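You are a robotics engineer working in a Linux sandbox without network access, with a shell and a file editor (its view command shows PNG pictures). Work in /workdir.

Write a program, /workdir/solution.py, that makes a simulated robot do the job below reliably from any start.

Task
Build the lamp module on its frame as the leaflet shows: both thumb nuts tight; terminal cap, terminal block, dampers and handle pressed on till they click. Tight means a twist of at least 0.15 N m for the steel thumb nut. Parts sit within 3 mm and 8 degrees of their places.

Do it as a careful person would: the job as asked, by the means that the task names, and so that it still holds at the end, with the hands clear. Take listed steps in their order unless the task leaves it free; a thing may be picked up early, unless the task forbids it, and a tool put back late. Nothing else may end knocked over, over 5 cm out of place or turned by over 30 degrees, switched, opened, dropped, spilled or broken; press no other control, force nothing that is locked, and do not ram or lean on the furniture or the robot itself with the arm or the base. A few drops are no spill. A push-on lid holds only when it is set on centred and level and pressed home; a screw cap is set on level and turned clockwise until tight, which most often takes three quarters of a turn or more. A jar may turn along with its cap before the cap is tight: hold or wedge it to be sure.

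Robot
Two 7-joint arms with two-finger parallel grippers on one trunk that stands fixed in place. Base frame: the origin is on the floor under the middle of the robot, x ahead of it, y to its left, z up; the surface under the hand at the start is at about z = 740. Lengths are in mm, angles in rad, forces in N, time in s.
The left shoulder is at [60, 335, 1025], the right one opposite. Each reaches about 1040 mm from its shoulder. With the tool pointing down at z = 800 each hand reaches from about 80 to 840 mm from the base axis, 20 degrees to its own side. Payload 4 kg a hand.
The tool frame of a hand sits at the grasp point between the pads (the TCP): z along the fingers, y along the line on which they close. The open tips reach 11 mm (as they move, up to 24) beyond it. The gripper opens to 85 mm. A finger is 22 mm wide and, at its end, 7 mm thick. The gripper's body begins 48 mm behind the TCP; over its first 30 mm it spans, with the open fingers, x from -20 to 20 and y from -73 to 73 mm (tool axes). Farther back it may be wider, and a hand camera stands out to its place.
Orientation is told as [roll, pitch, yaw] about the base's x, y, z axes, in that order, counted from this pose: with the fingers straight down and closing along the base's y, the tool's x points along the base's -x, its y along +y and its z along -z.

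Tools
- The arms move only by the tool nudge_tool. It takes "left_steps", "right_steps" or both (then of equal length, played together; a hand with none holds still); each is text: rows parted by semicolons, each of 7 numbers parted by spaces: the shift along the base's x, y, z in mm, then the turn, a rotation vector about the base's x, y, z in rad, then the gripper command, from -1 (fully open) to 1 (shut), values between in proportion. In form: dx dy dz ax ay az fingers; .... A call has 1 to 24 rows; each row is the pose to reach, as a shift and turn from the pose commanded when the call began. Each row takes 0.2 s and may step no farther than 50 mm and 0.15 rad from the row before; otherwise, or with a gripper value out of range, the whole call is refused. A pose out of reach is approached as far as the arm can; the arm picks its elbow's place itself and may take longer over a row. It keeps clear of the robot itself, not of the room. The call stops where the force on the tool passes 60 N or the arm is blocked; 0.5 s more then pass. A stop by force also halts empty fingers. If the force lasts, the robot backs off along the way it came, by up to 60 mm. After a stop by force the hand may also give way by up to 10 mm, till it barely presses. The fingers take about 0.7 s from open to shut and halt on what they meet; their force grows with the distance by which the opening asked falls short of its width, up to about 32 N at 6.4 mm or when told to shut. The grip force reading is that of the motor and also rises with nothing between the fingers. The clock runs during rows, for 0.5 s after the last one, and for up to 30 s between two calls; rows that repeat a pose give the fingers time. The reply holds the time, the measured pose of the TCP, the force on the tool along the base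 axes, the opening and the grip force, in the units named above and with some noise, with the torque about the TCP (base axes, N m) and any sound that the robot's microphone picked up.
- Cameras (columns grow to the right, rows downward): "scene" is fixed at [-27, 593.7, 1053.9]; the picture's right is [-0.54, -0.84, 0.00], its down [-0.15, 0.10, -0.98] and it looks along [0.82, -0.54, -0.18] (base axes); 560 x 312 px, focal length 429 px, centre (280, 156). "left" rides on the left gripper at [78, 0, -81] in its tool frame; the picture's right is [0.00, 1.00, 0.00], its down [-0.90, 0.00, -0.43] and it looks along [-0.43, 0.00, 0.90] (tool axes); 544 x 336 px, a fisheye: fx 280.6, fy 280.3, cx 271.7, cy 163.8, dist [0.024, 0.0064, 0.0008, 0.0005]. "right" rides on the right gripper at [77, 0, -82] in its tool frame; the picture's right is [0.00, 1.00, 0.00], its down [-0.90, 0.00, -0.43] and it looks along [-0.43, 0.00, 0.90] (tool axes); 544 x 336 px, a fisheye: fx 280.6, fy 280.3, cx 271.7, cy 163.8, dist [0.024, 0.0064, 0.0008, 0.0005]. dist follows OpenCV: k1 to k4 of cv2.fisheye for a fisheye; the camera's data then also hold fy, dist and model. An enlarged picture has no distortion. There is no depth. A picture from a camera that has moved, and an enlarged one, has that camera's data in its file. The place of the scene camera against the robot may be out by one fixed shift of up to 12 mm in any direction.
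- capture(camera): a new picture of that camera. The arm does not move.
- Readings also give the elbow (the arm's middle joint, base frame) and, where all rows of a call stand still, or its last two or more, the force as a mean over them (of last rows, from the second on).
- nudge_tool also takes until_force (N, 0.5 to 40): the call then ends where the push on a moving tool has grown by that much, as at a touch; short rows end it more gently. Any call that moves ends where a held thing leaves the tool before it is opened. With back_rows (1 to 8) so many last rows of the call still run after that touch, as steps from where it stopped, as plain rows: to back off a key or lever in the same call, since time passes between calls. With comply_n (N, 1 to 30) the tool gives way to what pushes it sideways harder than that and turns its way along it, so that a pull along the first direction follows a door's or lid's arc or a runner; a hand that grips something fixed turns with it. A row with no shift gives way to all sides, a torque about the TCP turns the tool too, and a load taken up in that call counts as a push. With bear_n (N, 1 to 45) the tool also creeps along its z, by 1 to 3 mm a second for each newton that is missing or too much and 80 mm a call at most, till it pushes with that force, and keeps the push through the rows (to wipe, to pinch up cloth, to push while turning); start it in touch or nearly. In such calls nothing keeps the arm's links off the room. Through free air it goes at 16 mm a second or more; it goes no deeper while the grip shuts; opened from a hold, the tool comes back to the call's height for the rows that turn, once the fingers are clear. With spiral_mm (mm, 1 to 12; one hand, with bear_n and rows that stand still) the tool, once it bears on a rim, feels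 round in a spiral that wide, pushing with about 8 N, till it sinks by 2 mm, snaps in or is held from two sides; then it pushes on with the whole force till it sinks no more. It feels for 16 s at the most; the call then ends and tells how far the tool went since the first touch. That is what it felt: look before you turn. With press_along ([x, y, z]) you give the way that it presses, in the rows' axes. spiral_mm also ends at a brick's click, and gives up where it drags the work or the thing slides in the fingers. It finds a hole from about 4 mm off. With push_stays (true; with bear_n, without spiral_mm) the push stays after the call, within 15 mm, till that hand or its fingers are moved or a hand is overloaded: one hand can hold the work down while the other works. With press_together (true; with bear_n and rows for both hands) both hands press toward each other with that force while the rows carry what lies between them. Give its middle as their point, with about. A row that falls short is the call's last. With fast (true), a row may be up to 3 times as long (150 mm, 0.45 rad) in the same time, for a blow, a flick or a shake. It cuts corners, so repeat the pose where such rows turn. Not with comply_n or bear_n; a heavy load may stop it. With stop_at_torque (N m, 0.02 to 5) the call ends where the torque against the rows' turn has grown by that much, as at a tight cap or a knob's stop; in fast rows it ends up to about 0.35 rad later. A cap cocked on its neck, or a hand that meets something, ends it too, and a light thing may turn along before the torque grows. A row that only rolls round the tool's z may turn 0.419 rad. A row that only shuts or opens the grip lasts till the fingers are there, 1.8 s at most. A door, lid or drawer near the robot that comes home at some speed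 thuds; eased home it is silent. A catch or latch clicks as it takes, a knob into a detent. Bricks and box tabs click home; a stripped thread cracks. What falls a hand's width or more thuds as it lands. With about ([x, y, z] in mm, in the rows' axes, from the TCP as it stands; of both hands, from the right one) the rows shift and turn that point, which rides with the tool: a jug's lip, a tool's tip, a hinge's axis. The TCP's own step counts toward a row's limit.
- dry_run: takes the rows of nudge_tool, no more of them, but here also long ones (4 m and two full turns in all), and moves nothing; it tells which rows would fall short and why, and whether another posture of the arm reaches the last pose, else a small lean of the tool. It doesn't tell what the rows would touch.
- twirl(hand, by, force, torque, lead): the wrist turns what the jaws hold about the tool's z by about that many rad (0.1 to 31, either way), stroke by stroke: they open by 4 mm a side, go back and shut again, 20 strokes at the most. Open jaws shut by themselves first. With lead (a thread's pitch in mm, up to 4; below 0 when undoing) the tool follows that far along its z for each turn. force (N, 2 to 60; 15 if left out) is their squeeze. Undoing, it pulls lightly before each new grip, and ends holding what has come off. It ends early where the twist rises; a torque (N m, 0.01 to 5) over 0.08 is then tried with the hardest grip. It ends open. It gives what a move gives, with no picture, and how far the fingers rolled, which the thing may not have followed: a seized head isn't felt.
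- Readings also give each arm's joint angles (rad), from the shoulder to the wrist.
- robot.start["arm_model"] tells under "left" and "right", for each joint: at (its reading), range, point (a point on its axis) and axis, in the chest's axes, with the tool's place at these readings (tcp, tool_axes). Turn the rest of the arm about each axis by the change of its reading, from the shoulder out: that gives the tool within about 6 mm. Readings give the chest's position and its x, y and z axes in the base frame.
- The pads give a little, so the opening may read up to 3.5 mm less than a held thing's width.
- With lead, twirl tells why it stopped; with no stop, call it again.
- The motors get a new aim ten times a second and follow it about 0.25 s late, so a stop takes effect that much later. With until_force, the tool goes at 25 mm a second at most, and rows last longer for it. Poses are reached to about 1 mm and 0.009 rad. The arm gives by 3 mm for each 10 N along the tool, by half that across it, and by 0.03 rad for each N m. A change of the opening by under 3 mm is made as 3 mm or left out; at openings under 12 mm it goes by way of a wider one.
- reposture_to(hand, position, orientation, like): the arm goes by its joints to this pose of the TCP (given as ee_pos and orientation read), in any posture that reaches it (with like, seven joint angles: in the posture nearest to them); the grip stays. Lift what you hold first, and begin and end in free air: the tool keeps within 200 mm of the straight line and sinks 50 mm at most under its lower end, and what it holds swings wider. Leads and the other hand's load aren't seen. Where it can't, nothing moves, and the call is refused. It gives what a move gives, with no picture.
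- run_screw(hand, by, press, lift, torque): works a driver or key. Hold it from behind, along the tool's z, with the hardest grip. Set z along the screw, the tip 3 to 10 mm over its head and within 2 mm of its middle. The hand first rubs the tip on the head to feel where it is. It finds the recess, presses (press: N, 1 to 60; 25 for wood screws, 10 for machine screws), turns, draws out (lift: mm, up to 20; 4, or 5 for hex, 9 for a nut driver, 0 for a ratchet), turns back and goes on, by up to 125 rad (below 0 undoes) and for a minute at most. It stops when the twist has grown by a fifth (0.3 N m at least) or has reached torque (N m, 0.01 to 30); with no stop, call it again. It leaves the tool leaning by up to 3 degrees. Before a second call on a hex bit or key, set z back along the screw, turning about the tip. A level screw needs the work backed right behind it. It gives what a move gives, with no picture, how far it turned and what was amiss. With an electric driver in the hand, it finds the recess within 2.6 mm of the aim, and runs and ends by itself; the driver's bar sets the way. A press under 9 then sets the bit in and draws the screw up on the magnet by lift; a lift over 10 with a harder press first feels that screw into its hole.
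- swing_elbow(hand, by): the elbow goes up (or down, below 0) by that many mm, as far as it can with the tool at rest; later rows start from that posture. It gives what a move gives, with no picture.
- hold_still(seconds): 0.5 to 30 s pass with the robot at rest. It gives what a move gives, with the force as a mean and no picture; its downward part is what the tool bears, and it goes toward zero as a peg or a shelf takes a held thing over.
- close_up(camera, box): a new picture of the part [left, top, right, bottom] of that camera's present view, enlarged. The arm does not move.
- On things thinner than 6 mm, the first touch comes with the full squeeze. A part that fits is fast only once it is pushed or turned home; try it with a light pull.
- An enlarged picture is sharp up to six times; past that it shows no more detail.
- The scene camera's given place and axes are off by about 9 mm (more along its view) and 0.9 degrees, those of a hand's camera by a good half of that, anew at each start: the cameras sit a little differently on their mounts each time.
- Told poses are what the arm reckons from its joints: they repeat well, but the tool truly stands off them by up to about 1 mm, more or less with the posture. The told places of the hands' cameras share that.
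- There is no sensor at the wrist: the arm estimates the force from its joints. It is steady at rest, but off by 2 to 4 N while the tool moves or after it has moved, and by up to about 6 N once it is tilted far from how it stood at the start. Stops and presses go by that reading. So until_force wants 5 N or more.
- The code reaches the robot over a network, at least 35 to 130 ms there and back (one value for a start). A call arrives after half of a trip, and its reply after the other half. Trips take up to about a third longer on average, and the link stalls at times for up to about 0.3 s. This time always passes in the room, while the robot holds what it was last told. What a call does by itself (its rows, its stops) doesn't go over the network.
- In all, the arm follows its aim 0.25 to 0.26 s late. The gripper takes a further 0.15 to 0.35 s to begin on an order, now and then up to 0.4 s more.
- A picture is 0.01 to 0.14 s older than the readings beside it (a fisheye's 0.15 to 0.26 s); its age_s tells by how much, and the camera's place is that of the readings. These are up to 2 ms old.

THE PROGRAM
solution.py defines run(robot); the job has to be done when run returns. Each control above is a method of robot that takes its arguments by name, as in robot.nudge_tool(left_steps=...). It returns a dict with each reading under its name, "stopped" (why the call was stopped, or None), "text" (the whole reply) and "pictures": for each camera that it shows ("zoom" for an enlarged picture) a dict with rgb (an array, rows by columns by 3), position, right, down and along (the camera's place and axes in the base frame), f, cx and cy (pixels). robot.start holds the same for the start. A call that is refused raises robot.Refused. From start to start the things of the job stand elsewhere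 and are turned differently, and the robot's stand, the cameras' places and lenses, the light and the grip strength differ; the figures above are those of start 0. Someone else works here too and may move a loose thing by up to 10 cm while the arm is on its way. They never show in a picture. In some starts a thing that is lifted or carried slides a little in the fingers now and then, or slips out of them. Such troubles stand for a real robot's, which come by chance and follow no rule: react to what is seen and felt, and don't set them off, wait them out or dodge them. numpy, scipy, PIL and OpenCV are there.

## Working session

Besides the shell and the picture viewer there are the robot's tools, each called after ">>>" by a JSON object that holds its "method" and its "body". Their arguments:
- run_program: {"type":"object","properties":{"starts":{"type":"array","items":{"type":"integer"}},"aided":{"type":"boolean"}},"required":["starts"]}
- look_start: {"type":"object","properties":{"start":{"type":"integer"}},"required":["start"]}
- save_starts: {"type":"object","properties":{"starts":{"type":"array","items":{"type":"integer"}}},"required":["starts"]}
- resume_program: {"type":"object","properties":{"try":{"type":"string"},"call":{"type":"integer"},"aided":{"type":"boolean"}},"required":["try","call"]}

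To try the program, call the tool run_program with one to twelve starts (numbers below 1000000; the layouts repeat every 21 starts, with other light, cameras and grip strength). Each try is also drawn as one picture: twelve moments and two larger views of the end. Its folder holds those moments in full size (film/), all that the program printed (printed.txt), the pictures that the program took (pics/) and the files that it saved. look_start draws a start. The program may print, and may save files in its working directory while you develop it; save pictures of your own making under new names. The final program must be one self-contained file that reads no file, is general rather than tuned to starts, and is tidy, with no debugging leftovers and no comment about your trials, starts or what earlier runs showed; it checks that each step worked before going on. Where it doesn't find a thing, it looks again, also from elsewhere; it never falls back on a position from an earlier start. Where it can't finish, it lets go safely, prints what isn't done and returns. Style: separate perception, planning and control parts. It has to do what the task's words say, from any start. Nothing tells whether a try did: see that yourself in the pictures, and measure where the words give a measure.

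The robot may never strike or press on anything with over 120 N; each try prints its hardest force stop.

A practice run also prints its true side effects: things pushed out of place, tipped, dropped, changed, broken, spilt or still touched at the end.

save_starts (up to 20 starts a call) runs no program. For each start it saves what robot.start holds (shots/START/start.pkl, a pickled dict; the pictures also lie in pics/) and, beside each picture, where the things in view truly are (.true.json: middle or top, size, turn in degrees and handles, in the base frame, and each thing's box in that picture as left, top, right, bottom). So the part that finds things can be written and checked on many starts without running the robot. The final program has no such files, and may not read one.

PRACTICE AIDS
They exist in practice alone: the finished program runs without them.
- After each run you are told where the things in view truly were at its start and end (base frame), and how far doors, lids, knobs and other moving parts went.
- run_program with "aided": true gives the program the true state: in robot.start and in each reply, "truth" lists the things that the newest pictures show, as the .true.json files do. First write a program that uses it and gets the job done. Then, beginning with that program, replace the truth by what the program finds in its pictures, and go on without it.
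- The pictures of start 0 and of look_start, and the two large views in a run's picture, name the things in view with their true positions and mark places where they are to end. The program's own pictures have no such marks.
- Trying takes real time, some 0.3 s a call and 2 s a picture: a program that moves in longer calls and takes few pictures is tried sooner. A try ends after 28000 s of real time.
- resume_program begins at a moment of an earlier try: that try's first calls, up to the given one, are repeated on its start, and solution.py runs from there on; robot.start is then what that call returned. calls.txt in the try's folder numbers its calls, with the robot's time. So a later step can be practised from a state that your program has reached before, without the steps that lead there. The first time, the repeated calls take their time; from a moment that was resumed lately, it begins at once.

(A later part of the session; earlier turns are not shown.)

```bash
cd /workdir && cat src/f_plan.py
```

```text
# ======================================================================================================
# Planning: reach, clearance and the choice of a grasp
# ======================================================================================================

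SIDES = {"left": 1, "right": -1}
WRIST_LENGTH = 309.5        # from the wrist joint to the TCP
WRIST_REACH = 722.0         # from the shoulder, with the elbow still a little bent
YAW_RANGE = 2.3             # either way from the middle of the last joint's range


def wrist_offset(side, tools):
    return tools[..., :3, 3] - WRIST_LENGTH * tools[..., :3, 2] - [60, 335 * SIDES[side], 1025]


def middle_yaw(side, tools):
    offset = wrist_offset(side, tools)
    return 2.75 * SIDES[side] + np.arctan2(offset[..., 1], offset[..., 0])


def wrist_roll(side, tools):
    """How far the last joint stands from the middle of its range."""
    return wrap(yaw_of(tools @ DOWN) - middle_yaw(side, tools))


def within_reach(side, tools, reach=WRIST_REACH):
    """Leans tool poses about their TCP until the arm reaches them.  Returns them with the angles that took."""
    tools, total = np.array(tools).reshape(-1, 4, 4), 0.0
    for _ in range(3):
        offset = wrist_offset(side, tools)
        distance = np.linalg.norm(offset, axis=1, keepdims=True)
        axis = np.cross(tools[:, :3, 2], offset / distance)
        turn = axis / ((axis ** 2).sum(1, keepdims=True) + 1e-3) * np.maximum(distance - reach, 0) / WRIST_LENGTH
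        tools[:, :3, :3] = Rotation.from_rotvec(turn).as_matrix() @ tools[:, :3, :3]
        total = total + np.linalg.norm(turn, axis=1)
    return tools, total


def posture_costs(side, tools, most_lean):
    """The nearest poses that the arm reaches, and how awkward each is; infinite where it can't be done."""
    distance = np.linalg.norm(wrist_offset(side, tools), axis=-1).ravel()
    reached, lean = within_reach(side, tools)
    offset, roll = wrist_offset(side, reached), np.abs(wrist_roll(side, reached))
    outward = (reached[:, :2, 2] * offset[:, :2]).sum(1) / np.linalg.norm(offset[:, :2], axis=1)
    cost = (np.clip(distance - 690, 0, 32) / 35) ** 2 + (lean / 0.04) ** 2 + (np.maximum(roll - 1.5, 0) / 1.2) ** 2
    cost[(lean > most_lean) | (roll > YAW_RANGE) | (outward < -0.4) | (reached[:, 2, 2] > -0.55)] = np.inf
    return reached.reshape(tools.shape), cost.reshape(tools.shape[:-2])


def wire_points(points, spacing):
    """Points along all edges of a convex solid."""
    corners = ConvexHull(points).simplices
    pairs = np.unique(np.sort(np.vstack([corners[:, :2], corners[:, 1:], corners[:, ::2]]), axis=1), axis=0)
    return np.vstack([np.linspace(a, b, int(norm(b - a) / spacing) + 2) for a, b in points[pairs]])


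@functools.lru_cache(maxsize=64)
def hand_cloud(*gaps):
    """Points that outline the hand at each of these openings, in tool axes."""
    clouds = [wire_points(solid, spacing) for gap in gaps for s in BOTH
              for solid, spacing in zip(finger_solids(gap, s, corner=0), (2.5, 2.5, 4, 6))]
    cloud = np.vstack(clouds + [wire_points(solid, 9) for solid in HAND_BODY])
    return cloud[np.unique((cloud / 1.5).round(), axis=0, return_index=True)[1]]


class Relief:
    """The heights of all that stands round a site, grown by several margins."""

    CELL, HALF = 0.5, 160
    MARGINS = ((0.5, 0.5), (1.5, 1.2), (3.0, 1.8), (6.0, 2.4))      # sideways and upward
    COSTS = (0.0, 0.4, 1.5, 4.0, np.inf)                            # by the number of margins broken

    def __init__(self, spot, obstacles):
        self.corner = spot[:2] - self.HALF
        heights = np.full((int(2 * self.HALF / self.CELL),) * 2, TABLE, np.float32)
        for shape, place in obstacles:
            for body, planes in zip(shape.bodies, shape.planes):
                self._raise(heights, apply(place, body), planes @ inverse(place))
        sizes = [2 * int(side / self.CELL) + 1 for side, _ in self.MARGINS]
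        self.levels = np.dstack([cv2.dilate(heights, cv2.getStructuringElement(cv2.MORPH_ELLIPSE, (size, size))) + up
                                 for size, (_, up) in zip(sizes, self.MARGINS)])

    def _cells(self, points):
        return np.clip(((points[:, :2] - self.corner) / self.CELL).round().astype(int), 0, int(2 * self.HALF / self.CELL) - 1)

    def _raise(self, heights, points, planes):
        cells = self._cells(points)
        window = np.s_[cells[:, 0].min():cells[:, 0].max() + 1, cells[:, 1].min():cells[:, 1].max() + 1]
        spots = np.moveaxis(np.mgrid[window], 0, -1) * self.CELL + self.corner
        slant = np.where(np.abs(planes[:, 2]) < 1e-6, 1e-6, planes[:, 2])
        crossing = -(spots @ planes[:, :2].T + planes[:, 3]) / slant
        top, bottom = crossing[..., slant > 0].min(-1), crossing[..., slant < 0].max(-1)
        heights[window] = np.maximum(heights[window], np.where(top > bottom, top, -np.inf))

    def rise_needed(self, points):
        """How far the points have to go up to keep each of the margins."""
        cells = self._cells(points)
        return (self.levels[cells[:, 0], cells[:, 1]] - points[:, 2:]).max(0)

    def cost(self, tool, cloud):
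        return self.COSTS[int((self.rise_needed(apply(tool, cloud)) > 0).sum())]


@dataclasses.dataclass
class Grasp:
    """Where the tool stands on a part.  A width of zero is a touch with the shut finger tips."""
    part_tool: np.ndarray
    width: float
    cost: float

    @property
    def open_gap(self):
        return min(max(self.width + 10, 14), 85)

    @property
    def release_gap(self):
        return max(self.width + 5.4, 13) if self.width else 0


@functools.lru_cache(maxsize=None)
def grasps_of(kind, most_lean=0.65):
    """The grasps that put enough of the pads on the part.  Central, upright ones that the camera sees from above are best."""
    found = []
    for faces in kind.faces:
        along = np.arange(-faces.half_length, faces.half_length + 0.1)
        spots = np.array([(u, 0, z) for u in along for z in np.arange(faces.low + 0.25, faces.high, 0.5)])
        spot_area = 0.5 * max(1, 8 / len(along))
        pad_half = 8.5 if faces.half_length else 6.5
        leans = grid((most_lean, 0.09))[:, 0]
        offsets = grid((faces.half_length + 6, 2 if faces.half_length < 12 else 4))[:, 0]
        if kind is NUT:
            offsets = [0.0]
        for lean, u, z in itertools.product(leans, offsets, np.arange(faces.high - 3, max(faces.low - 3, faces.high - 19), -1.5)):
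            faces_tip = pose((u, 0, z), (0, lean, 0)) @ DOWN
            on_pad = apply(inverse(faces_tip), spots)
            covered = (np.abs(on_pad[:, 0]) < pad_half) & (on_pad[:, 2] < -0.5) & (on_pad[:, 2] > -36)
            area = covered.sum() * spot_area
            if area < 35 or z - 11 * abs(np.sin(lean)) < faces.floor:
                continue
            off_centre = abs(spots[covered, 0].mean()) + 0.6 * abs(on_pad[covered, 0].mean())
            cost = 90 / area + (off_centre / (10 if kind.fastening == "loose" else 5)) ** 2
            cost += 2 * (lean != 0) + (lean / 0.2) ** 2 if kind is NUT else (lean / 0.55) ** 2 + 0.6 * (0.66 - lean) ** 2
            part_tool = upright(*faces.middle, 0, faces.heading - ALONG_Y) @ faces_tip @ pose((0, 0, -tip_depth(faces.width)))
            found.append(Grasp(part_tool, faces.width, cost))
    return found


def touch(spot, lean, cost):
    """Shut finger tips that lean by so much and bear on a spot with their lowest edge."""
    return Grasp(pose(spot, (0, lean, 0)) @ DOWN @ pose((11 * np.sign(lean), 0, -tip_depth(0))), 0.0, cost)


@dataclasses.dataclass
class Site:
    """Where a grasp has to work: the poses that the part may have there, and what stands round it."""
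    places: np.ndarray
    relief: Relief
    is_pick: bool = False
    extra_costs: np.ndarray = 0.0
    sweep: tuple = (0.0,)           # the part is turned through these angles there
    other_hand: cKDTree = None

    def options(self, side, grasps):
        """Tool poses by grasp, place and angle of the sweep; costs by grasp and place."""
        places = self.places[:, None] @ np.array([upright(0, 0, 0, angle) for angle in self.sweep])
        tools = places[None] @ np.array([grasp.part_tool for grasp in grasps])[:, None, None]
        tools, costs = posture_costs(side, tools, 0.14 if self.is_pick else 0.03)
        return tools, costs.max(2) + self.extra_costs

    def crowding(self, tool, cloud):
        cost = self.relief.cost(tool, cloud)
        if self.other_hand is not None and cost < np.inf:
            room = self.other_hand.query(apply(tool, cloud[::5]), distance_upper_bound=50)[0].min()
            cost += (max(50 - room, 0) / 15) ** 2 if room > 20 else np.inf
        return cost

    def best(self, grasp, tools, costs, bound):
        """The cheapest of one grasp's options once clearance is counted: (cost, number)."""
        cloud = hand_cloud(grasp.width, grasp.open_gap if self.is_pick else grasp.release_gap)
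        best = (np.inf, 0)
        for number in np.argsort(costs):
            if costs[number] >= min(bound, best[0]):
                break
            best = min(best, (costs[number] + max(self.crowding(tool, cloud) for tool in tools[number]), number))
        return best


@dataclasses.dataclass
class Plan:
    side: str
    grasp: Grasp
    places: list        # the part's pose at each site
    cost: float

    @property
    def tool(self):
        """The tool's pose at the first site."""
        return within_reach(self.side, self.places[0] @ self.grasp.part_tool)[0][0]


def plan_grasp(grasps, sites, sides=tuple(SIDES)):
    """The best hand and grasp that work at all the sites, or None."""
    plan, bound = None, 40.0
    options = {side: [site.options(side, grasps) for site in sites] for side in sides}
    least = [(grasp.cost + sum(costs[k].min() for _, costs in options[side]), side, k)
             for side in sides for k, grasp in enumerate(grasps)]
    for cost, side, k in sorted(least):
        if cost >= bound:
            break
        places = []
        for site, (tools, costs) in reversed(list(zip(sites, options[side]))):
            cost -= costs[k].min()
            site_cost, number = site.best(grasps[k], tools[k], costs[k], bound - cost)
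            cost += site_cost
            places.insert(0, site.places[number])
            if cost >= bound:
                break
        else:
            plan, bound = Plan(side, grasps[k], places, cost), cost
    return plan


# ======================================================================================================
# Planning: the moves of the job
# ======================================================================================================

HANDY_FRAME = (660, 50, -1.68)      # place and yaw at which both hands reach all of the frame
MOST_SHIFT, MOST_TURN = 36.0, 0.33  # so far the frame may be drawn from where it stood
STROKES = ((0.7, -0.7), (0.7, -0.1), (0.1, -0.7))     # from where to where a nut may be turned with one grip
ALL_ROUND = np.array([upright(0, 0, 0, k * np.pi / 12) for k in range(24)])
HOLDING_SPOTS = [(-68, 0, FLOOR), (-75, 0, FLOOR), (76, -7.15, 16), (76, -32.85, 16)]


def relief_round(bench, spot, without=None):
    return Relief(spot, bench.solids(spot, without))


def plan_lookout(side, mount, spot, distance=330):
    """A tool pose from which the camera looks down on a spot of the bench, past the fingers."""
    sight = apply(mount, distance * np.array([0, -np.sin(0.27), np.cos(0.27)]))
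    for lean in np.arange(0.2, 0.8, 0.05):
        tool = pose(turn=(0, -lean, 0)) @ upright(0, 0, 0, np.pi) @ DOWN
        tool[:3, 3] = (*spot, TABLE) - apply(tool, sight)
        if norm(wrist_offset(side, tool)) < 690:
            break
    return tool


def footprint(thing, spacing=5):
    corners = cv2.convexHull(thing.points[:, :2].astype(np.float32))[:, 0]
    return np.vstack([np.linspace(a, b, int(norm(b - a) / spacing) + 2) for a, b in zip(corners, np.roll(corners, 1, 0))])


def plan_frame_place(bench):
    """Where to draw the frame so that the hands reach it well, clear of the other things; None if it may stay."""
    start, yaw = bench.frame.place[:2, 3], yaw_of(bench.frame.place)
    outline = apply(inverse(bench.frame.place), np.insert(footprint(bench.frame), 2, TABLE, 1))
    others = cKDTree(np.vstack([footprint(thing) for thing in bench.loose + [bench.holder] if thing]))

    def cost(change):
        x, y, heading = *(start + change[:2]), yaw + change[2]
        room = min(others.query(apply(upright(*(start + share * change[:2]), 0, yaw + share * change[2]), outline)[:, :2])[0].min()
                   for share in (0.35, 0.7, 1))
        unhandy = (max(x - HANDY_FRAME[0], 0) / 25) ** 2 + ((y - HANDY_FRAME[1]) / 40) ** 2
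        unhandy += (wrap(heading - HANDY_FRAME[2], np.pi) / 0.22) ** 2
        return unhandy + (max(30 - room, 0) / 8) ** 2 + 100 * (room < 8) + norm(change[:2]) / 60 + abs(change[2])

    changes = [change for change in grid((MOST_SHIFT, 7), (MOST_SHIFT, 7), (MOST_TURN, 0.11)) if norm(change[:2]) <= MOST_SHIFT]
    best = min(changes, key=cost)
    return upright(*(start + best[:2]), TABLE, yaw + best[2]) if cost(best) < cost(np.zeros(3)) - 1.0 else None


def plan_transfer(bench, thing, goal, sides=tuple(SIDES)):
    """Hand and grasp that take a thing from where it is to the goal.  The plate may be let go a little above it."""
    drops = (0, 2, 4, 6) if thing.kind is PLATE else (0,)
    ways = thing.kind.turns
    source = Site(thing.place @ ways, relief_round(bench, thing.middle, thing), is_pick=True)
    target = Site(np.array([raised(goal @ way, drop) for drop in drops for way in ways]),
                  relief_round(bench, goal[:3, 3], thing), extra_costs=0.3 * np.repeat(drops, len(ways)))
    return plan_grasp(grasps_of(thing.kind), [source, target], sides)


def plan_press(bench, thing, sides=tuple(SIDES)):
    """Where shut finger tips press on the top of a part that is about to be seated."""
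    touches = [touch((x, y, thing.kind.height), lean, (x * x + y * y) / 12 + (lean / 0.4) ** 2)
               for x, y, lean in grid((4, 2), (4, 2), (0.6, 0.15)) if x * x + y * y < 21]
    return plan_grasp(touches, [Site(thing.place @ ALL_ROUND, relief_round(bench, thing.middle, thing))], sides)


def plan_turning(bench, nut):
    """The nearer hand's grasp on a nut and the longest stroke that it can make there, or None."""
    frame = bench.frame.place
    side = "left" if nut.middle[1] > frame[1, 3] else "right"
    places = np.array([upright(*nut.place[:3, 3], yaw_of(frame) + turn) for turn in (0, np.pi)])
    relief = relief_round(bench, nut.middle, nut)
    for strokes in (STROKES[:1], STROKES[1:]):
        plans = [(plan_grasp(grasps_of(NUT), [Site(places, relief, sweep=(*stroke, 0))], [side]), stroke) for stroke in strokes]
        if any(plan for plan, _ in plans):
            return min(plans, key=lambda pair: pair[0].cost if pair[0] else np.inf)
    return None


def plan_holding(bench, turning, stroke):
    """Where the other hand holds down the frame's far end, clear of the hand that turns."""
    frame, cloud = bench.frame.place, hand_cloud(turning.grasp.release_gap)
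    swept = np.vstack([apply(turning.places[0] @ upright(0, 0, 0, angle) @ turning.grasp.part_tool, cloud)
                       for angle in np.linspace(*stroke, 7)])
    spots = [spot for spot in HOLDING_SPOTS if spot[0] * (inverse(frame) @ turning.places[0])[0, 3] < 0]
    site = Site(np.array([frame @ pose(spot) @ way for spot in spots for way in ALL_ROUND]),
                relief_round(bench, apply(frame, spots[0])), other_hand=cKDTree(swept))
    touches = [touch((0, 0, 3), lean, (lean / 0.6) ** 2) for lean in grid((0.8, 0.1))[:, 0]]
    return plan_grasp(touches, [site], [side for side in SIDES if side != turning.side])
```

```bash
cd /workdir && cat src/h_job.py dev/devhooks.py dev/lib.py dev/r1.py dev/p1.py
```

```text
# ======================================================================================================
# Control: the job
# ======================================================================================================

SURVEYS = [[(x, y) for y, row in ((-210, 1), (50, 1), (300, -1)) for x in (570, 690, 810)[::row]],
           [(x, y) for y, row in ((-340, 1), (-90, -1), (170, 1), (430, -1)) for x in (540, 650, 760, 870)[::row]]]
SURVEY_BOX = (122, 0, 422, 175)
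PITCH = 0.8


class Job:
    def __init__(self, robot):
        self.arms = {side: Arm(robot, side) for side in SIDES}
        self.bench = Bench()
        self.wanted = [kind for kind, _ in STEPS]

    def take(self, side):
        """The arm that works next; the other one stands aside."""
        for arm in self.arms.values():
            if arm.side != side:
                arm.park()
        return self.arms[side]

    # ---- looking

    def calibrate(self):
        for arm in self.arms.values():
            arm.park()
            for _ in range(3):
                if arm.calibrate() > 0.7:
                    break
                arm.move(pose(arm.tool[:3, 3], (0, 0, -0.5 * SIDES[arm.side])) @ pose(-arm.tool[:3, 3]) @ arm.tool)

    def survey(self):
        """Looks over the whole bench, and again from elsewhere if something is missing."""
        views = []
        for spots in SURVEYS:
            for spot in spots:
                arm = self.take("left" if spot[1] > 0 else "right")
                if arm.gap < 60:
                    arm.open_to(64)
                arm.travel(plan_lookout(arm.side, arm.mount, spot))
                views.append(arm.view(SURVEY_BOX))
            missing = self.bench.recognise(views, self.wanted)
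            if not missing:
                break
        return missing

    def see_frame(self, arm, held=None):
        """Measures where the frame stands, and the first time with each arm, how high the bench top seems."""
        bench = self.bench
        view = arm.look_at(bench.frame.points, 5)
        others = [thing.solid for thing in bench.mounted()] + ([(held.kind.shape, view.tool @ held.place)] if held else [])
        guess = upright(*bench.frame.place[:2, 3], TABLE, yaw_of(bench.frame.place))
        place, support = locate([view], FRAME_SHAPE, guess, [5, 5, 0.3 if arm.levelled else 2, 0.003, 0.003, 0.05], others,
                                search=plane_search(4.5, 0.04, 1.5, 0.02))
        if support < 0.5:
            raise Trouble("the frame is not where it was")
        if not arm.levelled:
            rise = TABLE - place[2, 3]
            arm.datum, arm.tool, arm.levelled, place = arm.datum + rise, raised(arm.tool, rise), True, raised(place, rise)
        bench.frame.place = place

    def see_thing(self, arm, thing, spread, search=None, margin=8):
        """Measures the pose of a thing that stands by itself.  Returns the support of that fit."""
        view = arm.look_at(thing.points, margin)
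        spread = np.array(spread) * [1, 1, 1, 1, 1, 1e-3 if thing.kind.is_round else 1]
        others = self.bench.solids(thing.middle, thing, 130)
        thing.place, support = locate([view], thing.kind.shape, thing.place, spread, others, search)
        return support

    def see_held(self, arm, held):
        """Checks how a part lies between the fingers; `held` has its pose in the tool's axes."""
        shape = held.kind.shape
        view = arm.look_at(apply(arm.tool, held.points), 8)
        guess, pads = view.tool @ held.place, view.tool @ pose((0, 0, tip_depth(arm.gap) - 5))
        x, z, pitch = grid((9, 1.5), (9, 1.5), (0.3, 0.06)).T
        slides = np.column_stack([x, 0 * x, z, 0 * x, pitch, 0 * x])
        stayed = locate([view], shape, guess, [0.5, 0.4, 0.15, 0.01, 0.015, 0.01], about=pads)
        slid = locate([view], shape, guess, [5, 0.4, 5, 0.01, 0.2, 0.01], search=slides, about=pads)
        place, support = slid if slid[1] > stayed[1] + 0.06 else stayed
        if support < 0.4:
            raise Trouble(f"the {held.kind.name} is not seen in the hand")
        held.place = inverse(view.tool) @ place

    def see_seat(self, arm, held, seat):
        """Where a seat is now.  The cap's goes by the lamp, which has some play on the frame."""
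        self.see_frame(arm, held)
        if held.kind is not CAP:
            return self.bench.frame.place @ seat
        lamp = next(thing for thing in self.bench.mounted() if thing.kind is LAMP)
        on_lamp = inverse(lamp.place) @ self.bench.frame.place @ seat
        view = arm.look_at(apply(lamp.place, circle(0, 0, 40, 14)), 8)
        others = [thing.solid for thing in self.bench.mounted() if thing.kind is not LAMP] + [(CAP_SHAPE, view.tool @ held.place)]
        return locate([view], LAMP_SHAPE, lamp.place, [1, 1, 0.3, 0.005, 0.005, 1e-4], others)[0] @ on_lamp

    # ---- handling

    def level(self):
        """Lets each hand's camera measure the frame from close by."""
        for side in ("right", "left"):
            arm = self.take(side)
            arm.travel(plan_lookout(side, arm.mount, self.bench.frame.place[:2, 3], 230))
            self.see_frame(arm)

    def grip(self, thing, plan):
        """Takes hold of a thing.  Returns the arm and the thing as it lies in the tool."""
        arm, grasp, kind = self.take(plan.side), plan.grasp, thing.kind
        thing.place = plan.places[0]
        arm.open_to(grasp.open_gap)
        arm.travel(raised(plan.tool, 40))
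        if kind is FRAME:
            self.see_frame(arm)
        elif self.see_thing(arm, thing, [3, 3, 0.3, 0.003, 0.003, 0.06], plane_search(3, 0 if kind.is_round else 0.05)) < 0.45:
            raise Trouble(f"the {kind.name} is not where it was")
        goal = within_reach(arm.side, thing.place @ grasp.part_tool)[0][0]
        arm.move(raised(goal, 28))
        arm.move(goal, step=5, until_force=10)
        arm.shut()
        if abs(arm.gap + 1 - grasp.width) > 3.5:
            raise Trouble(f"the fingers did not close on the {kind.name}")
        if kind is FRAME:
            self.see_frame(arm)
        else:
            self.see_thing(arm, thing, [1.5, 1.5, 0.2, 0.02, 0.02, 0.05], margin=4)
        return arm, Thing(kind, inverse(arm.tool) @ thing.place)

    def let_go(self, arm, grasp):
        arm.open_to(grasp.release_gap)
        arm.move(raised(arm.tool, 14), step=5)
        arm.move(raised(arm.tool, 30))

    def draw_frame(self):
        """Slides the frame a little, if that brings its seats within better reach."""
        goal = plan_frame_place(self.bench)
        plan = goal is not None and plan_transfer(self.bench, self.bench.frame, goal)
        if plan:
            arm, held = self.grip(self.bench.frame, plan)
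            arm.move(goal @ inverse(held.place), step=5)
            self.bench.frame.place = arm.tool @ held.place
            self.let_go(arm, plan.grasp)
            self.see_frame(arm)

    def insert(self, arm, held, seat):
        """Brings the held part down into its seat (given in the frame's axes).  Returns how high it then stands."""
        kind = held.kind
        above = max(kind.entry + 3 - (seat[2, 3] - self.seat_height), 3)
        beside = pose((*kind.sidestep, 0)) @ seat
        carry = arm.tool[2, 3] + TABLE + 100 - apply(arm.tool, held.points)[:, 2].min()
        arm.move(raised(arm.tool, 14), step=5)
        arm.travel(at_least(self.bench.frame.place @ beside @ inverse(held.place), carry), carry, step=25)
        self.see_held(arm, held)
        self.see_frame(arm, held)
        start = raised(self.bench.frame.place @ beside @ inverse(held.place), above)
        arm.move(raised(start, 22), step=25)
        arm.move(start, raised(self.bench.frame.place @ seat @ inverse(held.place), above), step=5, until_force=10)
        for attempt in range(3):
            self.see_held(arm, held)
            goal = self.see_seat(arm, held, seat)
            arm.line_up(raised(goal @ inverse(held.place), above))
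            arm.lower(above + 2, 8)
            height = (inverse(goal) @ arm.tool @ held.place)[2, 3]
            if height < {"loose": 1.5, "click": kind.entry - 3.5, "thread": 7.5}[kind.fastening]:
                break
            arm.move(raised(goal @ inverse(held.place), above + 4), raised(goal @ inverse(held.place), above), step=4)
        return height

    def see_mounted(self, arm, kind, seat, height=0.0):
        """Looks at a part that was let go at its seat.  Returns it as it stands."""
        self.see_frame(arm)
        thing = Thing(kind, raised(self.bench.frame.place @ seat, height))
        support = self.see_thing(arm, thing, [0.5, 0.5, 3, 0.02, 0.02, 0.02])
        if support < 0.4:
            raise Trouble(f"the {kind.name} is not seen at its place")
        return thing

    def press_home(self, thing, seat, side):
        """Presses on a part with the shut finger tips until it clicks."""
        seated = Thing(thing.kind, self.bench.frame.place @ seat)
        plan = plan_press(self.bench, seated, [side]) or plan_press(self.bench, seated)
        arm = self.take(plan.side)
        arm.shut()
        height = thing.place[2, 3] - seated.place[2, 3]
        arm.travel(raised(plan.tool, height + 15), plan.tool[2, 3] + 40 if plan.side == side else Arm.CLEAR)
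        arm.move(raised(plan.tool, height + 3), step=4, until_force=10)
        arm.line_up(raised(plan.tool, height + 3))
        for force in (15, 28, 40):
            reply = arm.lower(arm.tool[2, 3] - plan.tool[2, 3] + 0.3 * force + 2, force)
            if "click" in reply["text"]:
                break
        arm.move(raised(arm.tool, 40))

    def screw_down(self, nut, seat):
        """Turns a nut down its stud until it is tight, while the other hand holds the frame."""
        turning, stroke = plan_turning(self.bench, nut)
        holding = plan_holding(self.bench, turning, stroke)
        holder = self.take(holding.side)
        holder.shut()
        holder.travel(raised(holding.tool, 15))
        holder.lower(22, 6, step=3)
        holder.bear_down(15)
        arm, grasp = self.arms[turning.side], turning.grasp
        arm.open_to(grasp.release_gap)
        arm.travel(raised(turning.tool, 40))
        heading = inverse(self.bench.frame.place)[:3, :3] @ turning.places[0][:3, :3]
        height = nut.place[2, 3] - (self.bench.frame.place @ seat)[2, 3]
        stops = 0
        for number in range(30):
            self.see_frame(arm)
            nut.place = raised(self.bench.frame.place @ seat, height)
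            self.see_thing(arm, nut, [0.15, 0.15, 2, 0.003, 0.003, 1], margin=4)
            height = nut.place[2, 3] - (self.bench.frame.place @ seat)[2, 3]
            axis = upright(*nut.place[:3, 3], yaw_of(self.bench.frame.place @ turning.places[0] @ inverse(self.bench.frame.place))
                           if False else yaw_of(turning.places[0]))
            start = axis @ upright(0, 0, 0, stroke[1]) @ grasp.part_tool
            if number == 0:
                arm.move(raised(axis @ grasp.part_tool, 20))
                arm.move(axis @ grasp.part_tool, step=5, until_force=10)
                arm.move(start)
            count = min(int((height - 0.4) / PITCH * 2 * np.pi / (stroke[0] - stroke[1])), 8)
            if count < 1:
                stops += bool(self.turn_nut(arm, axis, grasp, stroke, careful=True))
                if stops == 3:
                    break
            for _ in range(count):
                self.turn_nut(arm, axis, grasp, stroke)
        arm.move(axis @ grasp.part_tool)
        self.let_go(arm, grasp)
        arm.park()
        holder.move(raised(holder.tool, 40))

    def turn_nut(self, arm, axis, grasp, stroke, careful=False):
        """One stroke: back with open fingers, shut, clockwise, open.  Tells whether the twist stopped it."""
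        def rows(first, last, step):
            angles = np.linspace(first, last, int(np.ceil(abs(last - first) / step)) + 1)[1:]
            return [arm.row_to(axis @ upright(0, 0, 0, angle) @ grasp.part_tool) for angle in angles]

        now = wrap(yaw_of(arm.tool @ DOWN) - yaw_of(axis @ grasp.part_tool @ DOWN))
        back = rows(now, stroke[0], 0.14)
        arm.play(back + [(*back[-1][:6], 1.0)])
        stopped = arm.play(rows(stroke[0], stroke[1], 0.07 if careful else 0.14), **({"stop_at_torque": 0.3} if careful else {}))["stopped"]
        if careful:
            arm.call("hold_still", seconds=0.5)
        arm.open_to(grasp.release_gap)
        return stopped

    def mount(self, kind, seat):
        bench = self.bench
        goal = bench.frame.place @ seat
        plans = [(plan, thing) for thing in bench.loose if thing.kind is kind for plan in [plan_transfer(bench, thing, goal)] if plan]
        if not plans:
            raise Trouble(f"no {kind.name} is seen within reach")
        plan, thing = min(plans, key=lambda pair: pair[0].cost)
        aim = inverse(bench.frame.place) @ plan.places[1]
        self.seat_height = seat[2, 3]
        arm, held = self.grip(thing, plan)
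        bench.loose.remove(thing)
        height = self.insert(arm, held, aim)
        self.let_go(arm, plan.grasp)
        thing = self.see_mounted(arm, kind, seat, 0 if kind.fastening == "loose" else height)
        if kind.fastening == "click":
            self.press_home(thing, seat, arm.side)
            thing = self.see_mounted(arm, kind, seat)
        if kind.fastening == "thread":
            self.screw_down(thing, seat)
        bench.built.append((kind, seat))
        self.wanted.remove(kind)

    def build(self):
        self.calibrate()
        self.survey()
        self.level()
        self.draw_frame()
        for kind, seat in STEPS:
            for attempt in range(3):
                try:
                    self.mount(kind, seat)
                    break
                except Trouble as trouble:
                    print(f"{kind.name}: {trouble}")
                    for arm in self.arms.values():
                        arm.open_to(min(arm.gap + 8, 85))
                        arm.move(at_least(arm.tool, Arm.CLEAR))
                    print(self.survey())
            else:
                break
        for arm in self.arms.values():
            arm.park()


def run(robot):
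    Job(robot).build()


# ---- dev only -------------------------------------------------------------------------------------------
import pickle, time, base64, traceback
_N = [0]; _T = [0.0]
def _log(*a):
    with open("log.txt", "a") as f: print(*a, file=f)
def _overlay(name, views, shape, place, others):
    for k, view in enumerate(views):
        t = Trace(view, shape, inverse(view.camera) @ place, view.screens(others), 0.6, 3)
        im = view.rgb.copy()
        for p, q in zip(t.pixels, t.support(np.zeros(len(t.pixels)))):
            x, y = p.round().astype(int); im[y, x] = (255, 0, 0) if q < .4 else (255, 255, 0)
        cv2.imwrite(f"o{_N[0]:04d}_{name}{k or ''}.jpg", im[:, :, ::-1], [cv2.IMWRITE_JPEG_QUALITY, 90])
def _shape_name(shape):
    return ([k[:-6].lower() for k, v in globals().items() if v is shape and k.endswith("_SHAPE")] + ["other"])[0]
def _f(m):
    return "(%.2f %.2f %.2f | %.3f %.3f %.3f)" % (*m[:3, 3], m[0, 2], m[1, 2], yaw_of(m))
_locate = locate
def locate(views, shape, guess, spread, others=(), search=None, **k):
    place, support = _locate(views, shape, guess, spread, others, search, **k)
    if _LOG_FITS[0]:
        name = _shape_name(shape)
        _log(f"      fit@{_N[0]} {name} {_f(place)} d={(place[:3,3]-guess[:3,3]).round(2)} turn={turn_of(place@inverse(guess)).round(3)} s={support:.2f}")
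        _overlay(name, views, shape, place, others)
        pickle.dump(dict(views=[(v.number, v.tool, v.camera, v.gap) for v in views], shape=name, guess=guess, spread=spread, place=place, search=search is not None,
                         others=[(_shape_name(s), p) for s, p in others if _shape_name(s) != "other"], about=k.get("about")), open("fits.pkl", "ab"))
    return place, support
_LOG_FITS = [True]
_view_init = View.__init__
def _vinit(self, picture, *a):
    _view_init(self, picture, *a); self.number = picture.get("number")
View.__init__ = _vinit
def _brief(v):
    if isinstance(v, Thing): return f"{v.kind.name}{_f(v.place)}"
    if isinstance(v, Kind): return v.name
    if isinstance(v, Arm): return v.side
    if isinstance(v, Plan): return f"plan[{v.side} w{v.grasp.width} tip{apply(v.grasp.part_tool,[0,0,tip_depth(v.grasp.width)]).round(1)} lean{np.arcsin(v.grasp.part_tool[2,0]):.2f} c{v.cost:.1f}]"
    if isinstance(v, np.ndarray) and v.shape == (4, 4): return _f(v)
    if isinstance(v, (tuple, list)) and len(v) < 5: return "(" + " ".join(map(_brief, v)) + ")"
    if isinstance(v, (float, np.floating)): return "%.2f" % v
    return str(v)[:40] if isinstance(v, (str, int, bool, type(None))) else "."
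def _trace(owner, name, indent):
    f = getattr(owner, name)
    def g(self, *a, **k):
        if not name.startswith("see_"): _log(" " * indent + f"{name.upper()} #{_N[0]} t={_T[0]:.0f}", *map(_brief, a))
        try: r = f(self, *a, **k)
        except Trouble as t:
            if not hasattr(t, "seen"): t.seen = 1; _log(f"!! TROUBLE #{_N[0]} in {name}: {t}")
            raise
        if r is not None and not name.startswith("see_"): _log(" " * indent + f"{name} ->", _brief(r))
        if name == "see_mounted": _log("  MOUNTED", a[1].name, _f(inverse(self.bench.frame.place @ a[2]) @ r.place))
        return r
    setattr(owner, name, g)
for _n in [n for n in vars(Job) if not n.startswith("_") and n not in ("take", "build", "turn_nut") and callable(getattr(Job, n))]:
    _trace(Job, _n, 0 if _n in ("mount", "survey") else 2)
_trace(Arm, "calibrate", 2)
_line_up = Arm.line_up
def _lu(self, goal, *a):
    e0 = (self.tool - goal)[:3, 3]; n = _N[0]; _line_up(self, goal, *a)
    _log(f"    line_up {e0.round(2)} -> {(self.tool - goal)[:3, 3].round(2)} {turn_of(goal @ inverse(self.tool)).round(3)} in {_N[0] - n}")
Arm.line_up = _lu
_recognise = Bench.recognise
def _rec(self, views, *a):
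    _LOG_FITS[0] = False
    pickle.dump(dict(views=[(v.number, v.tool, v.camera, v.gap) for v in views], built=[(k.name, s) for k, s in self.built]), open(f"survey{_N[0]:04d}.pkl", "wb"))
    r = _recognise(self, views, *a); _LOG_FITS[0] = True
    _log("    seen", "; ".join(f"{t.kind.name.split()[-1]} {t.place[0,3]:.0f},{t.place[1,3]:.0f}" + (f" tilt {tilt_of(t.place):.1f}" if tilt_of(t.place) > .1 else "") for t in [self.frame, self.holder] + self.loose if t), "missing", r)
    return r
Bench.recognise = _rec
class _Logged:
    def __init__(self, robot):
        self._r, self.start, self.Refused, self.t0 = robot, robot.start, robot.Refused, time.time()
    def __getattr__(self, name):
        def call(**k):
            reply = getattr(self._r, name)(**k)
            _N[0] += 1; _T[0] = reply.get("t", _T[0])
            for p in reply.get("pictures", {}).values():
                p["number"] = _N[0]
                if name in ("close_up", "capture"):
                    pickle.dump(dict(p, rgb=cv2.imencode(".png", p["rgb"])[1]), open(f"p{_N[0]:04d}.pkl", "wb"))
            if "truth" in reply: pickle.dump((_N[0], reply["truth"]), open("truths.pkl", "ab"))
            if name not in ("close_up", "capture"):
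                if name != "hold_still": self.side = "left" if "left_steps" in k or k.get("hand") == "left" else "right"
                side = getattr(self, "side", "left")
                opts = {a: b for a, b in k.items() if not a.endswith("_steps")}
                extra = [l[:130] for l in reply["text"].split("\n") if not l.startswith(("left_", "right_", "t:", "chest", "truth", "left joints", "right joints"))]
                line = f"#{_N[0]} t={reply['t']} {side[0]} {name[:5]} {opts} pos={reply[side+'_ee_pos']} yaw={reply[side+'_orientation'][2]} F={reply[side+'_ft_force']} T={reply[side+'_ft_torque']} gap={reply[side+'_finger_gap']} {extra}"
                with open("all.txt", "a") as f: print(line, file=f)
                if name != "hold_still" and (extra or reply["stopped"]): _log("      " + line)
            return reply
        return call
_run = run
def run(robot):
    try: _run(_Logged(robot))
    except Exception: _log(traceback.format_exc()); raise
import json,glob,pickle,sys,time
for f in sorted(glob.glob('/workdir/src/*.py')): exec(compile(open(f).read(),f,'exec'))
NAMES={'front glass':GLASS,'reflector lamp':LAMP,'vent screen':SCREEN,'clamp plate':PLATE,'steel thumb nut':NUT,'terminal cap':CAP,'air duct':DUCT,'terminal block':BLOCK,'hour counter card':CARD,'blue damper':DAMPER,'lamp handle':HANDLE}
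def truth(n):
    seen={}
    for c in('scene','left','right'):
        for t in json.load(open(f'/workdir/shots/{n}/pics/000_{c}.true.json'))['things']: seen[(t['name'],tuple(t['centre']))]=t
    return list(seen.values())
def layout(things):
    parts=[];frame=holder=None
    for t in things:
        p=upright(*t['centre'][:2],t['foot_top_z'][0],np.radians(t['yaw']))
        if t['name']=='lamp frame': frame=p@pose((-3.5,0,0))
        elif t['name']=='slotted parts holder': holder=p
        elif t['name'] in NAMES: parts.append((NAMES[t['name']],p))
    if holder is None:
        d=[p for k,p in parts if k is DUCT][0]; holder=d@upright(0,17,-8,-np.pi/2)
    return frame,holder,parts
def load(f): return pickle.load(open(f,'rb'))
def montage(ims,cols,out='/tmp/m.png'):
    h=max(i.shape[0] for i in ims);w=max(i.shape[1] for i in ims)
    M=np.zeros((-(-len(ims)//cols)*h,cols*w,3),np.uint8)
    for k,i in enumerate(ims): M[k//cols*h:k//cols*h+i.shape[0],k%cols*w:k%cols*w+i.shape[1]]=i
    cv2.imwrite(out,M[:,:,::-1])
def survey_views(n,run='014'):
    d=load(f'/workdir/runs/{run}_start{n}/survey.pkl')
    views=[View(dict(p,rgb=cv2.imdecode(p['rgb'],1)),*d['mounts'][s],gap) for s,p,gap in d['tiles']]
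    seen={(t['name'],tuple(t['centre'])):t for t in d['truth']}
    return views,list(seen.values())
def loadall(f):
    out=[]
    with open(f,'rb') as h:
        while True:
            try: out.append(pickle.load(h))
            except EOFError: return out
def run_view(run,entry):
    n,tool,camera,gap=entry
    p=load(f'/workdir/runs/{run}/p{n:04d}.pkl'); v=View(dict(p,rgb=cv2.imdecode(p['rgb'],1)),np.eye(4),np.eye(4),gap)
    v.tool,v.camera,v.number=tool,camera,n
    return v
def run_fits(run): return loadall(f'/workdir/runs/{run}/fits.pkl')
def shape_of(name): return globals()[name.upper()+'_SHAPE']
def draw(view,shape,place,others=(),k=1,gain=1.0,im=None):
    t=Trace(view,shape,inverse(view.camera)@place,view.screens(others),0.6,3)
    if im is None: im=np.clip(cv2.resize(view.rgb,None,fx=k,fy=k,interpolation=cv2.INTER_CUBIC)*gain,0,255).astype(np.uint8)
    for p,q in zip(t.pixels,t.support(np.zeros(len(t.pixels)))):
        x,y=((p+.5)*k-.5).round().astype(int); im[y,x]=(255,0,0) if q<.4 else (255,255,0)
    return im
exec(open('/workdir/dev/lib.py').read())
_choose=choose
def choose(found,kinds,taken=()):
    c=_choose(found,kinds,taken); LOG.extend((t.kind.name.split()[-1][:4],round(s,2)) for s,t in found if t in c and s<.7); return c
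ims=[]
for n in map(int,sys.argv[1:]):
    views,things=survey_views(n); frame,holder,parts=layout(things); parts+=[(FRAME,frame),(HOLDER,holder)]
    t0=time.time(); LOG=[]; b=Bench(); miss=b.recognise(views,[k for k,_ in STEPS])
    err=[(round(min([norm(th.place[:2,3]-p[:2,3]) for k,p in parts if k is th.kind and alike(k,p,th.place,40)]+[99]),1),th.kind.name) for th in b.things()]
    feet=np.array([w[0,:2] for w in b.backdrop.bodies]).round()
    print(n,'%.0fs'%(time.time()-t0),miss,max(err),LOG,feet[[0,feet[:,0].argmin(),-1]].tolist(),flush=True)
exec(open('/workdir/dev/lib.py').read())
t=touch((0,0,0),.5,0); print(apply(t.part_tool,hand_cloud(0))[np.argsort(apply(t.part_tool,hand_cloud(0))[:,2])[:2]].round(2))
def desc(p):
    if p is None: return 'NONE'
    return '%s%.1f/%.2f'%(p.side[0],p.cost,np.arcsin(p.grasp.part_tool[2,0]))
for n in map(int,sys.argv[1:]):
    t0=time.time()
    frame,holder,parts=layout(truth(n))
    b=Bench(); b.frame=Thing(FRAME,frame); b.holder=Thing(HOLDER,holder); b.loose=[Thing(k,p) for k,p in parts]
    goal=plan_frame_place(b); out=[]
    if goal is not None:
        out.append('drag %s %s'%(desc(plan_transfer(b,b.frame,goal)),(goal-frame)[:2,3].round())); b.frame.place=goal
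    out.append('%s %.0f|'%(b.frame.place[:2,3].round(),np.degrees(yaw_of(b.frame.place))))
    for kind,seat in STEPS:
        th=[t for t in b.loose if t.kind is kind]
        if not th: continue
        goal=b.frame.place@seat
        p=plan_transfer(b,th[0],goal); b.loose.remove(th[0])
        if p is None or p.cost>5: out.append('%s %s'%(kind.name.split()[-1][:4],desc(p)))
        if kind is NUT:
            r=plan_turning(b,Thing(NUT,goal)); h=r and plan_holding(b,*r); out.append('screw '+('NONE' if not r else desc(r[0])+str(r[1])+' '+desc(h)+(' camz%.0f'%(apply(h.tool,[98,0,-78])[2]-740) if h else '')))
        if 0:
            p=plan_press(b,Thing(kind,goal)); out.append('p '+desc(p))
        b.built.append((kind,seat))
    print(n,'%.0fs'%(time.time()-t0),' '.join(out),flush=True)
```

View /workdir/start0/pics/000_scene.png

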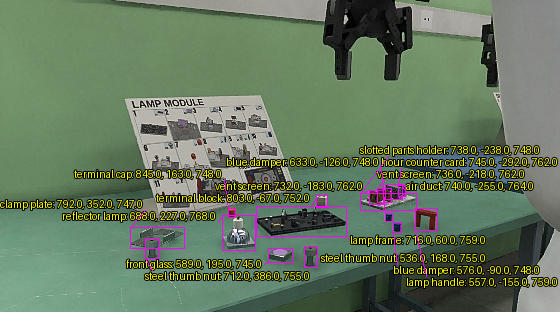

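```bash
cd /workdir && export OMP_NUM_THREADS=1 && (python3 dev/r1.py 0 1 2 3 4 > /tmp/r1a.txt 2>&1 & python3 dev/r1.py 5 6 7 14 15 > /tmp/r1b.txt 2>&1; wait); cat /tmp/r1a.txt /tmp/r1b.txt; ls runs; grep -v "fit@" runs/015_start0/log.txt | head -120 | cut -c1-220
```

```text
0 2s [] (1.3, 'terminal block') [('scre', 0.62), ('nut', 0.68)] [[969.0, -130.0], [878.0, 290.0], [887.0, 330.0]]
1 2s [] (0.9, 'thumb nut') [('scre', 0.66)] [[916.0, -170.0], [895.0, -150.0], [952.0, 290.0]]
2 2s [] (1.5, 'air duct') [('scre', 0.67), ('nut', 0.66)] [[960.0, -230.0], [841.0, 150.0], [887.0, 230.0]]
3 2s [] (1.2, 'lamp') [('scre', 0.7), ('nut', 0.66)] [[981.0, -330.0], [855.0, -290.0], [983.0, 210.0]]
4 2s [] (1.3, 'damper') [('scre', 0.62), ('scre', 0.58), ('nut', 0.66)] [[910.0, -290.0], [833.0, 130.0], [1006.0, 250.0]]
5 2s [] (1.3, 'vent screen') [('duct', 0.66)] [[918.0, -150.0], [887.0, 270.0], [887.0, 310.0]]
6 2s [] (1.7, 'handle') [('scre', 0.67), ('scre', 0.69), ('bloc', 0.68)] [[981.0, -270.0], [864.0, 130.0], [989.0, 230.0]]
7 2s [] (1.4, 'terminal cap') [('scre', 0.62), ('scre', 0.63), ('nut', 0.65)] [[963.0, -150.0], [880.0, -90.0], [922.0, 330.0]]
14 2s [] (1.6, 'thumb nut') [('scre', 0.7), ('nut', 0.66)] [[927.0, -150.0], [857.0, -90.0], [926.0, 330.0]]
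15 2s [] (1.5, 'thumb nut') [('scre', 0.69), ('duct', 0.57)] [[925.0, -230.0], [840.0, 150.0], [918.0, 250.0]]
002_start0
003_start0
004_start0
005_start18
006_start18
007_start18
008_start18
009_start18
010_start18
011_start18
012_start18
013_start18
014_start0
014_start1
014_start14
014_start15
014_start2
014_start3
014_start4
014_start5
014_start6
014_start7
015_start0
015_start15
015_start18
015_start3
  CALIBRATE #0 t=0
  CALIBRATE #2 t=7
  calibrate -> 0.91
  CALIBRATE #10 t=20
  calibrate -> 0.84
SURVEY #16 t=25
    seen frame 717,63; holder 738,-238; screen 736,-218; card 745,-292; screen 732,-183; duct 741,-255; damper 633,-126; cap 845,162; damper 576,-91; plate 792,351; handle 557,-155; lamp 688,227; glass 589,194; block 802
survey -> ()
  LEVEL #44 t=55
  DRAW_FRAME #52 t=74
  GRIP #52 t=74 frame(716.41 62.57 740.00 | -0.000 0.001 -1.751) plan[left w58.2 tip[-25.   0.  18.] lean0.00 c2.0]
  grip -> (left frame(25.06 -0.01 37.53 | 0.001 0.003 -0.515))
  LET_GO #62 t=91 left .
MOUNT #67 t=96 front glass (0.00 0.00 6.00 | 0.000 0.000 0.000)
  GRIP #67 t=96 front glass(589.10 194.11 739.48 | 0.000 0.000 0.514) plan[left w32 tip[0.  0.  4.5] lean0.00 c2.0]
  grip -> (left front glass(0.35 -0.01 27.47 | -0.001 -0.004 2.828))
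  INSERT #76 t=108 left front glass(0.35 -0.01 27.47 | -0.001 -0.004 2.828) (0.00 -0.00 6.00 | 0.000 0.000 3.142)
    line_up [-0.96 -0.77  0.34] -> [ 0.34 -0.07 -0.46] [ 0.    -0.001 -0.006] in 3
    line_up [-0.06  0.23 -4.46] -> [-0.06  0.23 -4.46] [0.002 0.    0.002] in 0
      #95 t=134.6 l nudge {'until_force': 8} pos=[676.3, 62.6, 774.0] yaw=1.388 F=[-0.1, -0.5, 3.7] T=[0.2, 0.2, 0.05] gap=32.0 ["stopped in row 9 (left hand): the force on the tool changed by as much as was asked; the c
  insert -> 0.54
  LET_GO #95 t=135 left .
  MOUNTED front glass (0.07 0.31 0.06 | -0.006 -0.000 -0.003)
MOUNT #101 t=140 lamp (0.00 0.00 19.70 | 0.000 0.000 0.000)
  GRIP #101 t=140 lamp(688.16 226.54 739.81 | -0.000 0.000 1.338) plan[left w18 tip[ 0.   0.  33.5] lean0.00 c1.1]
  grip -> (left lamp(-0.08 -0.02 59.06 | 0.002 -0.005 -0.729))
  INSERT #110 t=151 left lamp(-0.08 -0.02 59.06 | 0.002 -0.005 -0.729) (0.00 -0.00 19.70 | 0.000 0.000 0.000)
    line_up [0.59 0.21 0.5 ] -> [0.19 0.21 0.3 ] [ 0.001 -0.004  0.004] in 3
  insert -> 0.50
  LET_GO #124 t=173 left .
  MOUNTED lamp (-0.03 0.52 0.71 | 0.001 0.005 -0.000)
MOUNT #130 t=178 vent screen (0.00 -35.50 6.00 | 0.000 0.000 0.000)
  GRIP #130 t=178 vent screen(735.92 -218.20 747.94 | -0.000 -0.000 0.116) plan[right w40 tip[ 0.  -4.  19.5] lean0.18 c2.5]
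  grip -> (right vent screen(0.67 0.43 42.56 | 0.177 0.001 1.582))
  INSERT #140 t=197 right vent screen(0.67 0.43 42.56 | 0.177 0.001 1.582) (0.00 -35.50 6.00 | 0.000 0.000 0.000)
    line_up [0.09 0.37 0.37] -> [-0.21  0.17  0.37] [ 0.001 -0.     0.004] in 3
  insert -> -1.53
  LET_GO #155 t=221 right .
  MOUNTED vent screen (-0.03 0.18 -0.57 | -0.001 -0.002 -0.002)
MOUNT #161 t=226 vent screen (0.00 35.50 6.00 | 0.000 0.000 0.000)
  GRIP #161 t=226 vent screen(731.76 -183.24 747.88 | -0.000 -0.000 0.119) plan[right w40 tip[-0.  8. 21.] lean0.27 c3.0]
  grip -> (right vent screen(-14.40 0.15 41.22 | 0.266 -0.002 1.558))
  INSERT #171 t=242 right vent screen(-14.40 0.15 41.22 | 0.266 -0.002 1.558) (0.00 35.50 6.00 | 0.000 -0.000 0.000)
    line_up [-0.06  0.01  0.05] -> [-0.06  0.01  0.05] [-0.    -0.001  0.004] in 0
  insert -> -0.15
  LET_GO #183 t=261 right .
  MOUNTED vent screen (-0.11 -0.62 -0.24 | -0.004 -0.009 -0.013)
MOUNT #189 t=266 clamp plate (0.00 0.00 25.70 | 0.000 0.000 0.000)
  GRIP #189 t=266 clamp plate(792.04 351.45 739.29 | 0.000 0.000 2.147) plan[left w58 tip[0. 0. 8.] lean0.18 c2.6]
  grip -> (left clamp plate(-2.00 -0.00 27.91 | 0.187 -0.007 -0.067))
  INSERT #199 t=283 left clamp plate(-2.00 -0.00 27.91 | 0.187 -0.007 -0.067) (-0.00 -0.00 29.70 | -0.000 0.000 3.142)
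    line_up [ 0.17 -0.26  0.73] -> [-0.03  0.04  0.33] [-0.001 -0.     0.001] in 2
  insert -> -2.18
  LET_GO #212 t=303 left .
  MOUNTED clamp plate (-0.21 -0.21 -0.14 | 0.005 -0.000 -0.003)
MOUNT #218 t=308 thumb nut (-38.00 0.00 28.30 | 0.000 0.000 0.000)
  GRIP #218 t=308 thumb nut(536.27 167.59 739.93 | 0.000 -0.000 0.000) plan[left w22.6 tip[ 0.   0.  19.5] lean0.00 c1.1]
  grip -> (left thumb nut(0.07 0.63 44.45 | 0.002 -0.026 -2.977))
  INSERT #227 t=320 left thumb nut(0.07 0.63 44.45 | 0.002 -0.026 -2.977) (-38.00 -0.00 28.30 | -0.000 -0.000 3.142)
    line_up [ 0.15  0.03 -0.18] -> [ 0.15  0.03 -0.18] [0.004 0.    0.001] in 0
      #238 t=334.4 l nudge {'until_force': 8} pos=[682.8, 100.3, 818.0] yaw=1.393 F=[-0.5, -1.1, 4.4] T=[0.07, 0.16, -0.03] gap=22.8 ["stopped in row 14 (left hand): the force on the tool changed by as much as was asked;
  insert -> 4.92
  LET_GO #238 t=334 left .
  MOUNTED thumb nut (0.03 -0.01 5.06 | -0.002 0.001 0.000)
  SCREW_DOWN #244 t=339 thumb nut(682.97 99.71 772.97 | 0.002 0.004 -1.753) (-38.00 0.00 28.30 | 0.000 0.000 0.000)
      #249 t=355.4 r nudge {'until_force': 6} pos=[631.0, -16.7, 780.2] yaw=1.653 F=[-0.1, 0.7, 0.3] T=[-0.05, -0.03, 0.13] gap=0.0 ["stopped in row 8 (right hand): the force on the tool changed by as much as was asked; 
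      #367 t=622.6 l nudge {'stop_at_torque': 0.3} pos=[682.9, 102.6, 812.7] yaw=1.066 F=[0.7, 0.3, 1.0] T=[-0.25, 0.09, -0.01] gap=21.2 ['stopped in row 16 (left hand): the torque grew by the amount asked; the commanded
      #374 t=632.0 l nudge {'stop_at_torque': 0.3} pos=[683.5, 103.2, 811.6] yaw=1.824 F=[0.4, -1.4, 2.7] T=[0.0, 0.09, -0.22] gap=21.2 ['stopped in row 6 (left hand): the torque grew by the amount asked; the commanded p
      #381 t=640.7 l nudge {'stop_at_torque': 0.3} pos=[683.5, 103.6, 812.2] yaw=1.831 F=[-0.9, -1.5, 1.5] T=[0.15, -0.16, -0.04] gap=21.2 ['stopped in row 6 (left hand): the torque grew by the amount asked; the commande
  LET_GO #384 t=645 left .
!! TROUBLE #389 in screw_down: the right hand fell short
SURVEY #392 t=657
    seen frame 677,66; holder 737,-239; card 744,-293; duct 739,-256; damper 633,-126; cap 845,162; damper 576,-91; handle 557,-155; block 802,-67; nut 712,386 missing ['thumb nut']
    seen frame 677,66; holder 737,-239; card 744,-293; duct 739,-256; cap 845,162; damper 633,-126; damper 577,-91; handle 557,-156; block 803,-67; nut 711,386 missing ['thumb nut']
survey -> (thumb nut)
MOUNT #473 t=748 thumb nut (-38.00 0.00 28.30 | 0.000 0.000 0.000)
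  GRIP #473 t=748 thumb nut(711.22 386.07 739.97 | 0.000 -0.000 0.000) plan[left w22.6 tip[ 0.   0.  19.5] lean0.00 c1.1]
  grip -> (left thumb nut(-0.04 0.05 44.17 | 0.004 -0.007 -2.179))
  INSERT #482 t=764 left thumb nut(-0.04 0.05 44.17 | 0.004 -0.007 -2.179) (-38.00 0.00 28.30 | -0.000 -0.000 3.142)
      #489 t=774.2 l nudge {'until_force': 10} pos=[683.5, 103.4, 842.5] yaw=1.41 F=[-0.7, -0.3, 3.4] T=[0.13, -0.1, -0.06] gap=22.8 ["stopped in row 4 (left hand): the force on the tool changed by as much as was asked; 
!! TROUBLE #489 in insert: the left hand was stopped: stopped in row 4 (left hand): the force on the tool changed by as much as was asked; the commanded pose now lies on the row's line, as far along as the tool got
SURVEY #492 t=778
    seen frame 677,66; holder 737,-239; card 744,-293; duct 740,-256; cap 845,162; damper 634,-126; damper 576,-91; handle 557,-155; block 802,-67 missing ['thumb nut']
    seen frame 677,66; holder 737,-239; card 744,-293; duct 740,-256; cap 845,162; damper 577,-91; damper 634,-126; handle 557,-156; block 803,-67 missing ['thumb nut']
survey -> (thumb nut)
MOUNT #572 t=866 thumb nut (-38.00 0.00 28.30 | 0.000 0.000 0.000)
!! TROUBLE #572 in mount: no thumb nut is seen within reach
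SURVEY #574 t=872
    seen frame 677,66; holder 737,-239; card 744,-293; duct 740,-256; cap 845,162; damper 633,-126; damper 576,-90; handle 557,-155; block 802,-67 missing ['thumb nut']
    seen frame 677,66; holder 737,-239; card 744,-293; duct 740,-256; cap 845,162; damper 633,-126; damper 577,-91; handle 557,-156; block 803,-67 missing ['thumb nut']
survey -> (thumb nut)
```

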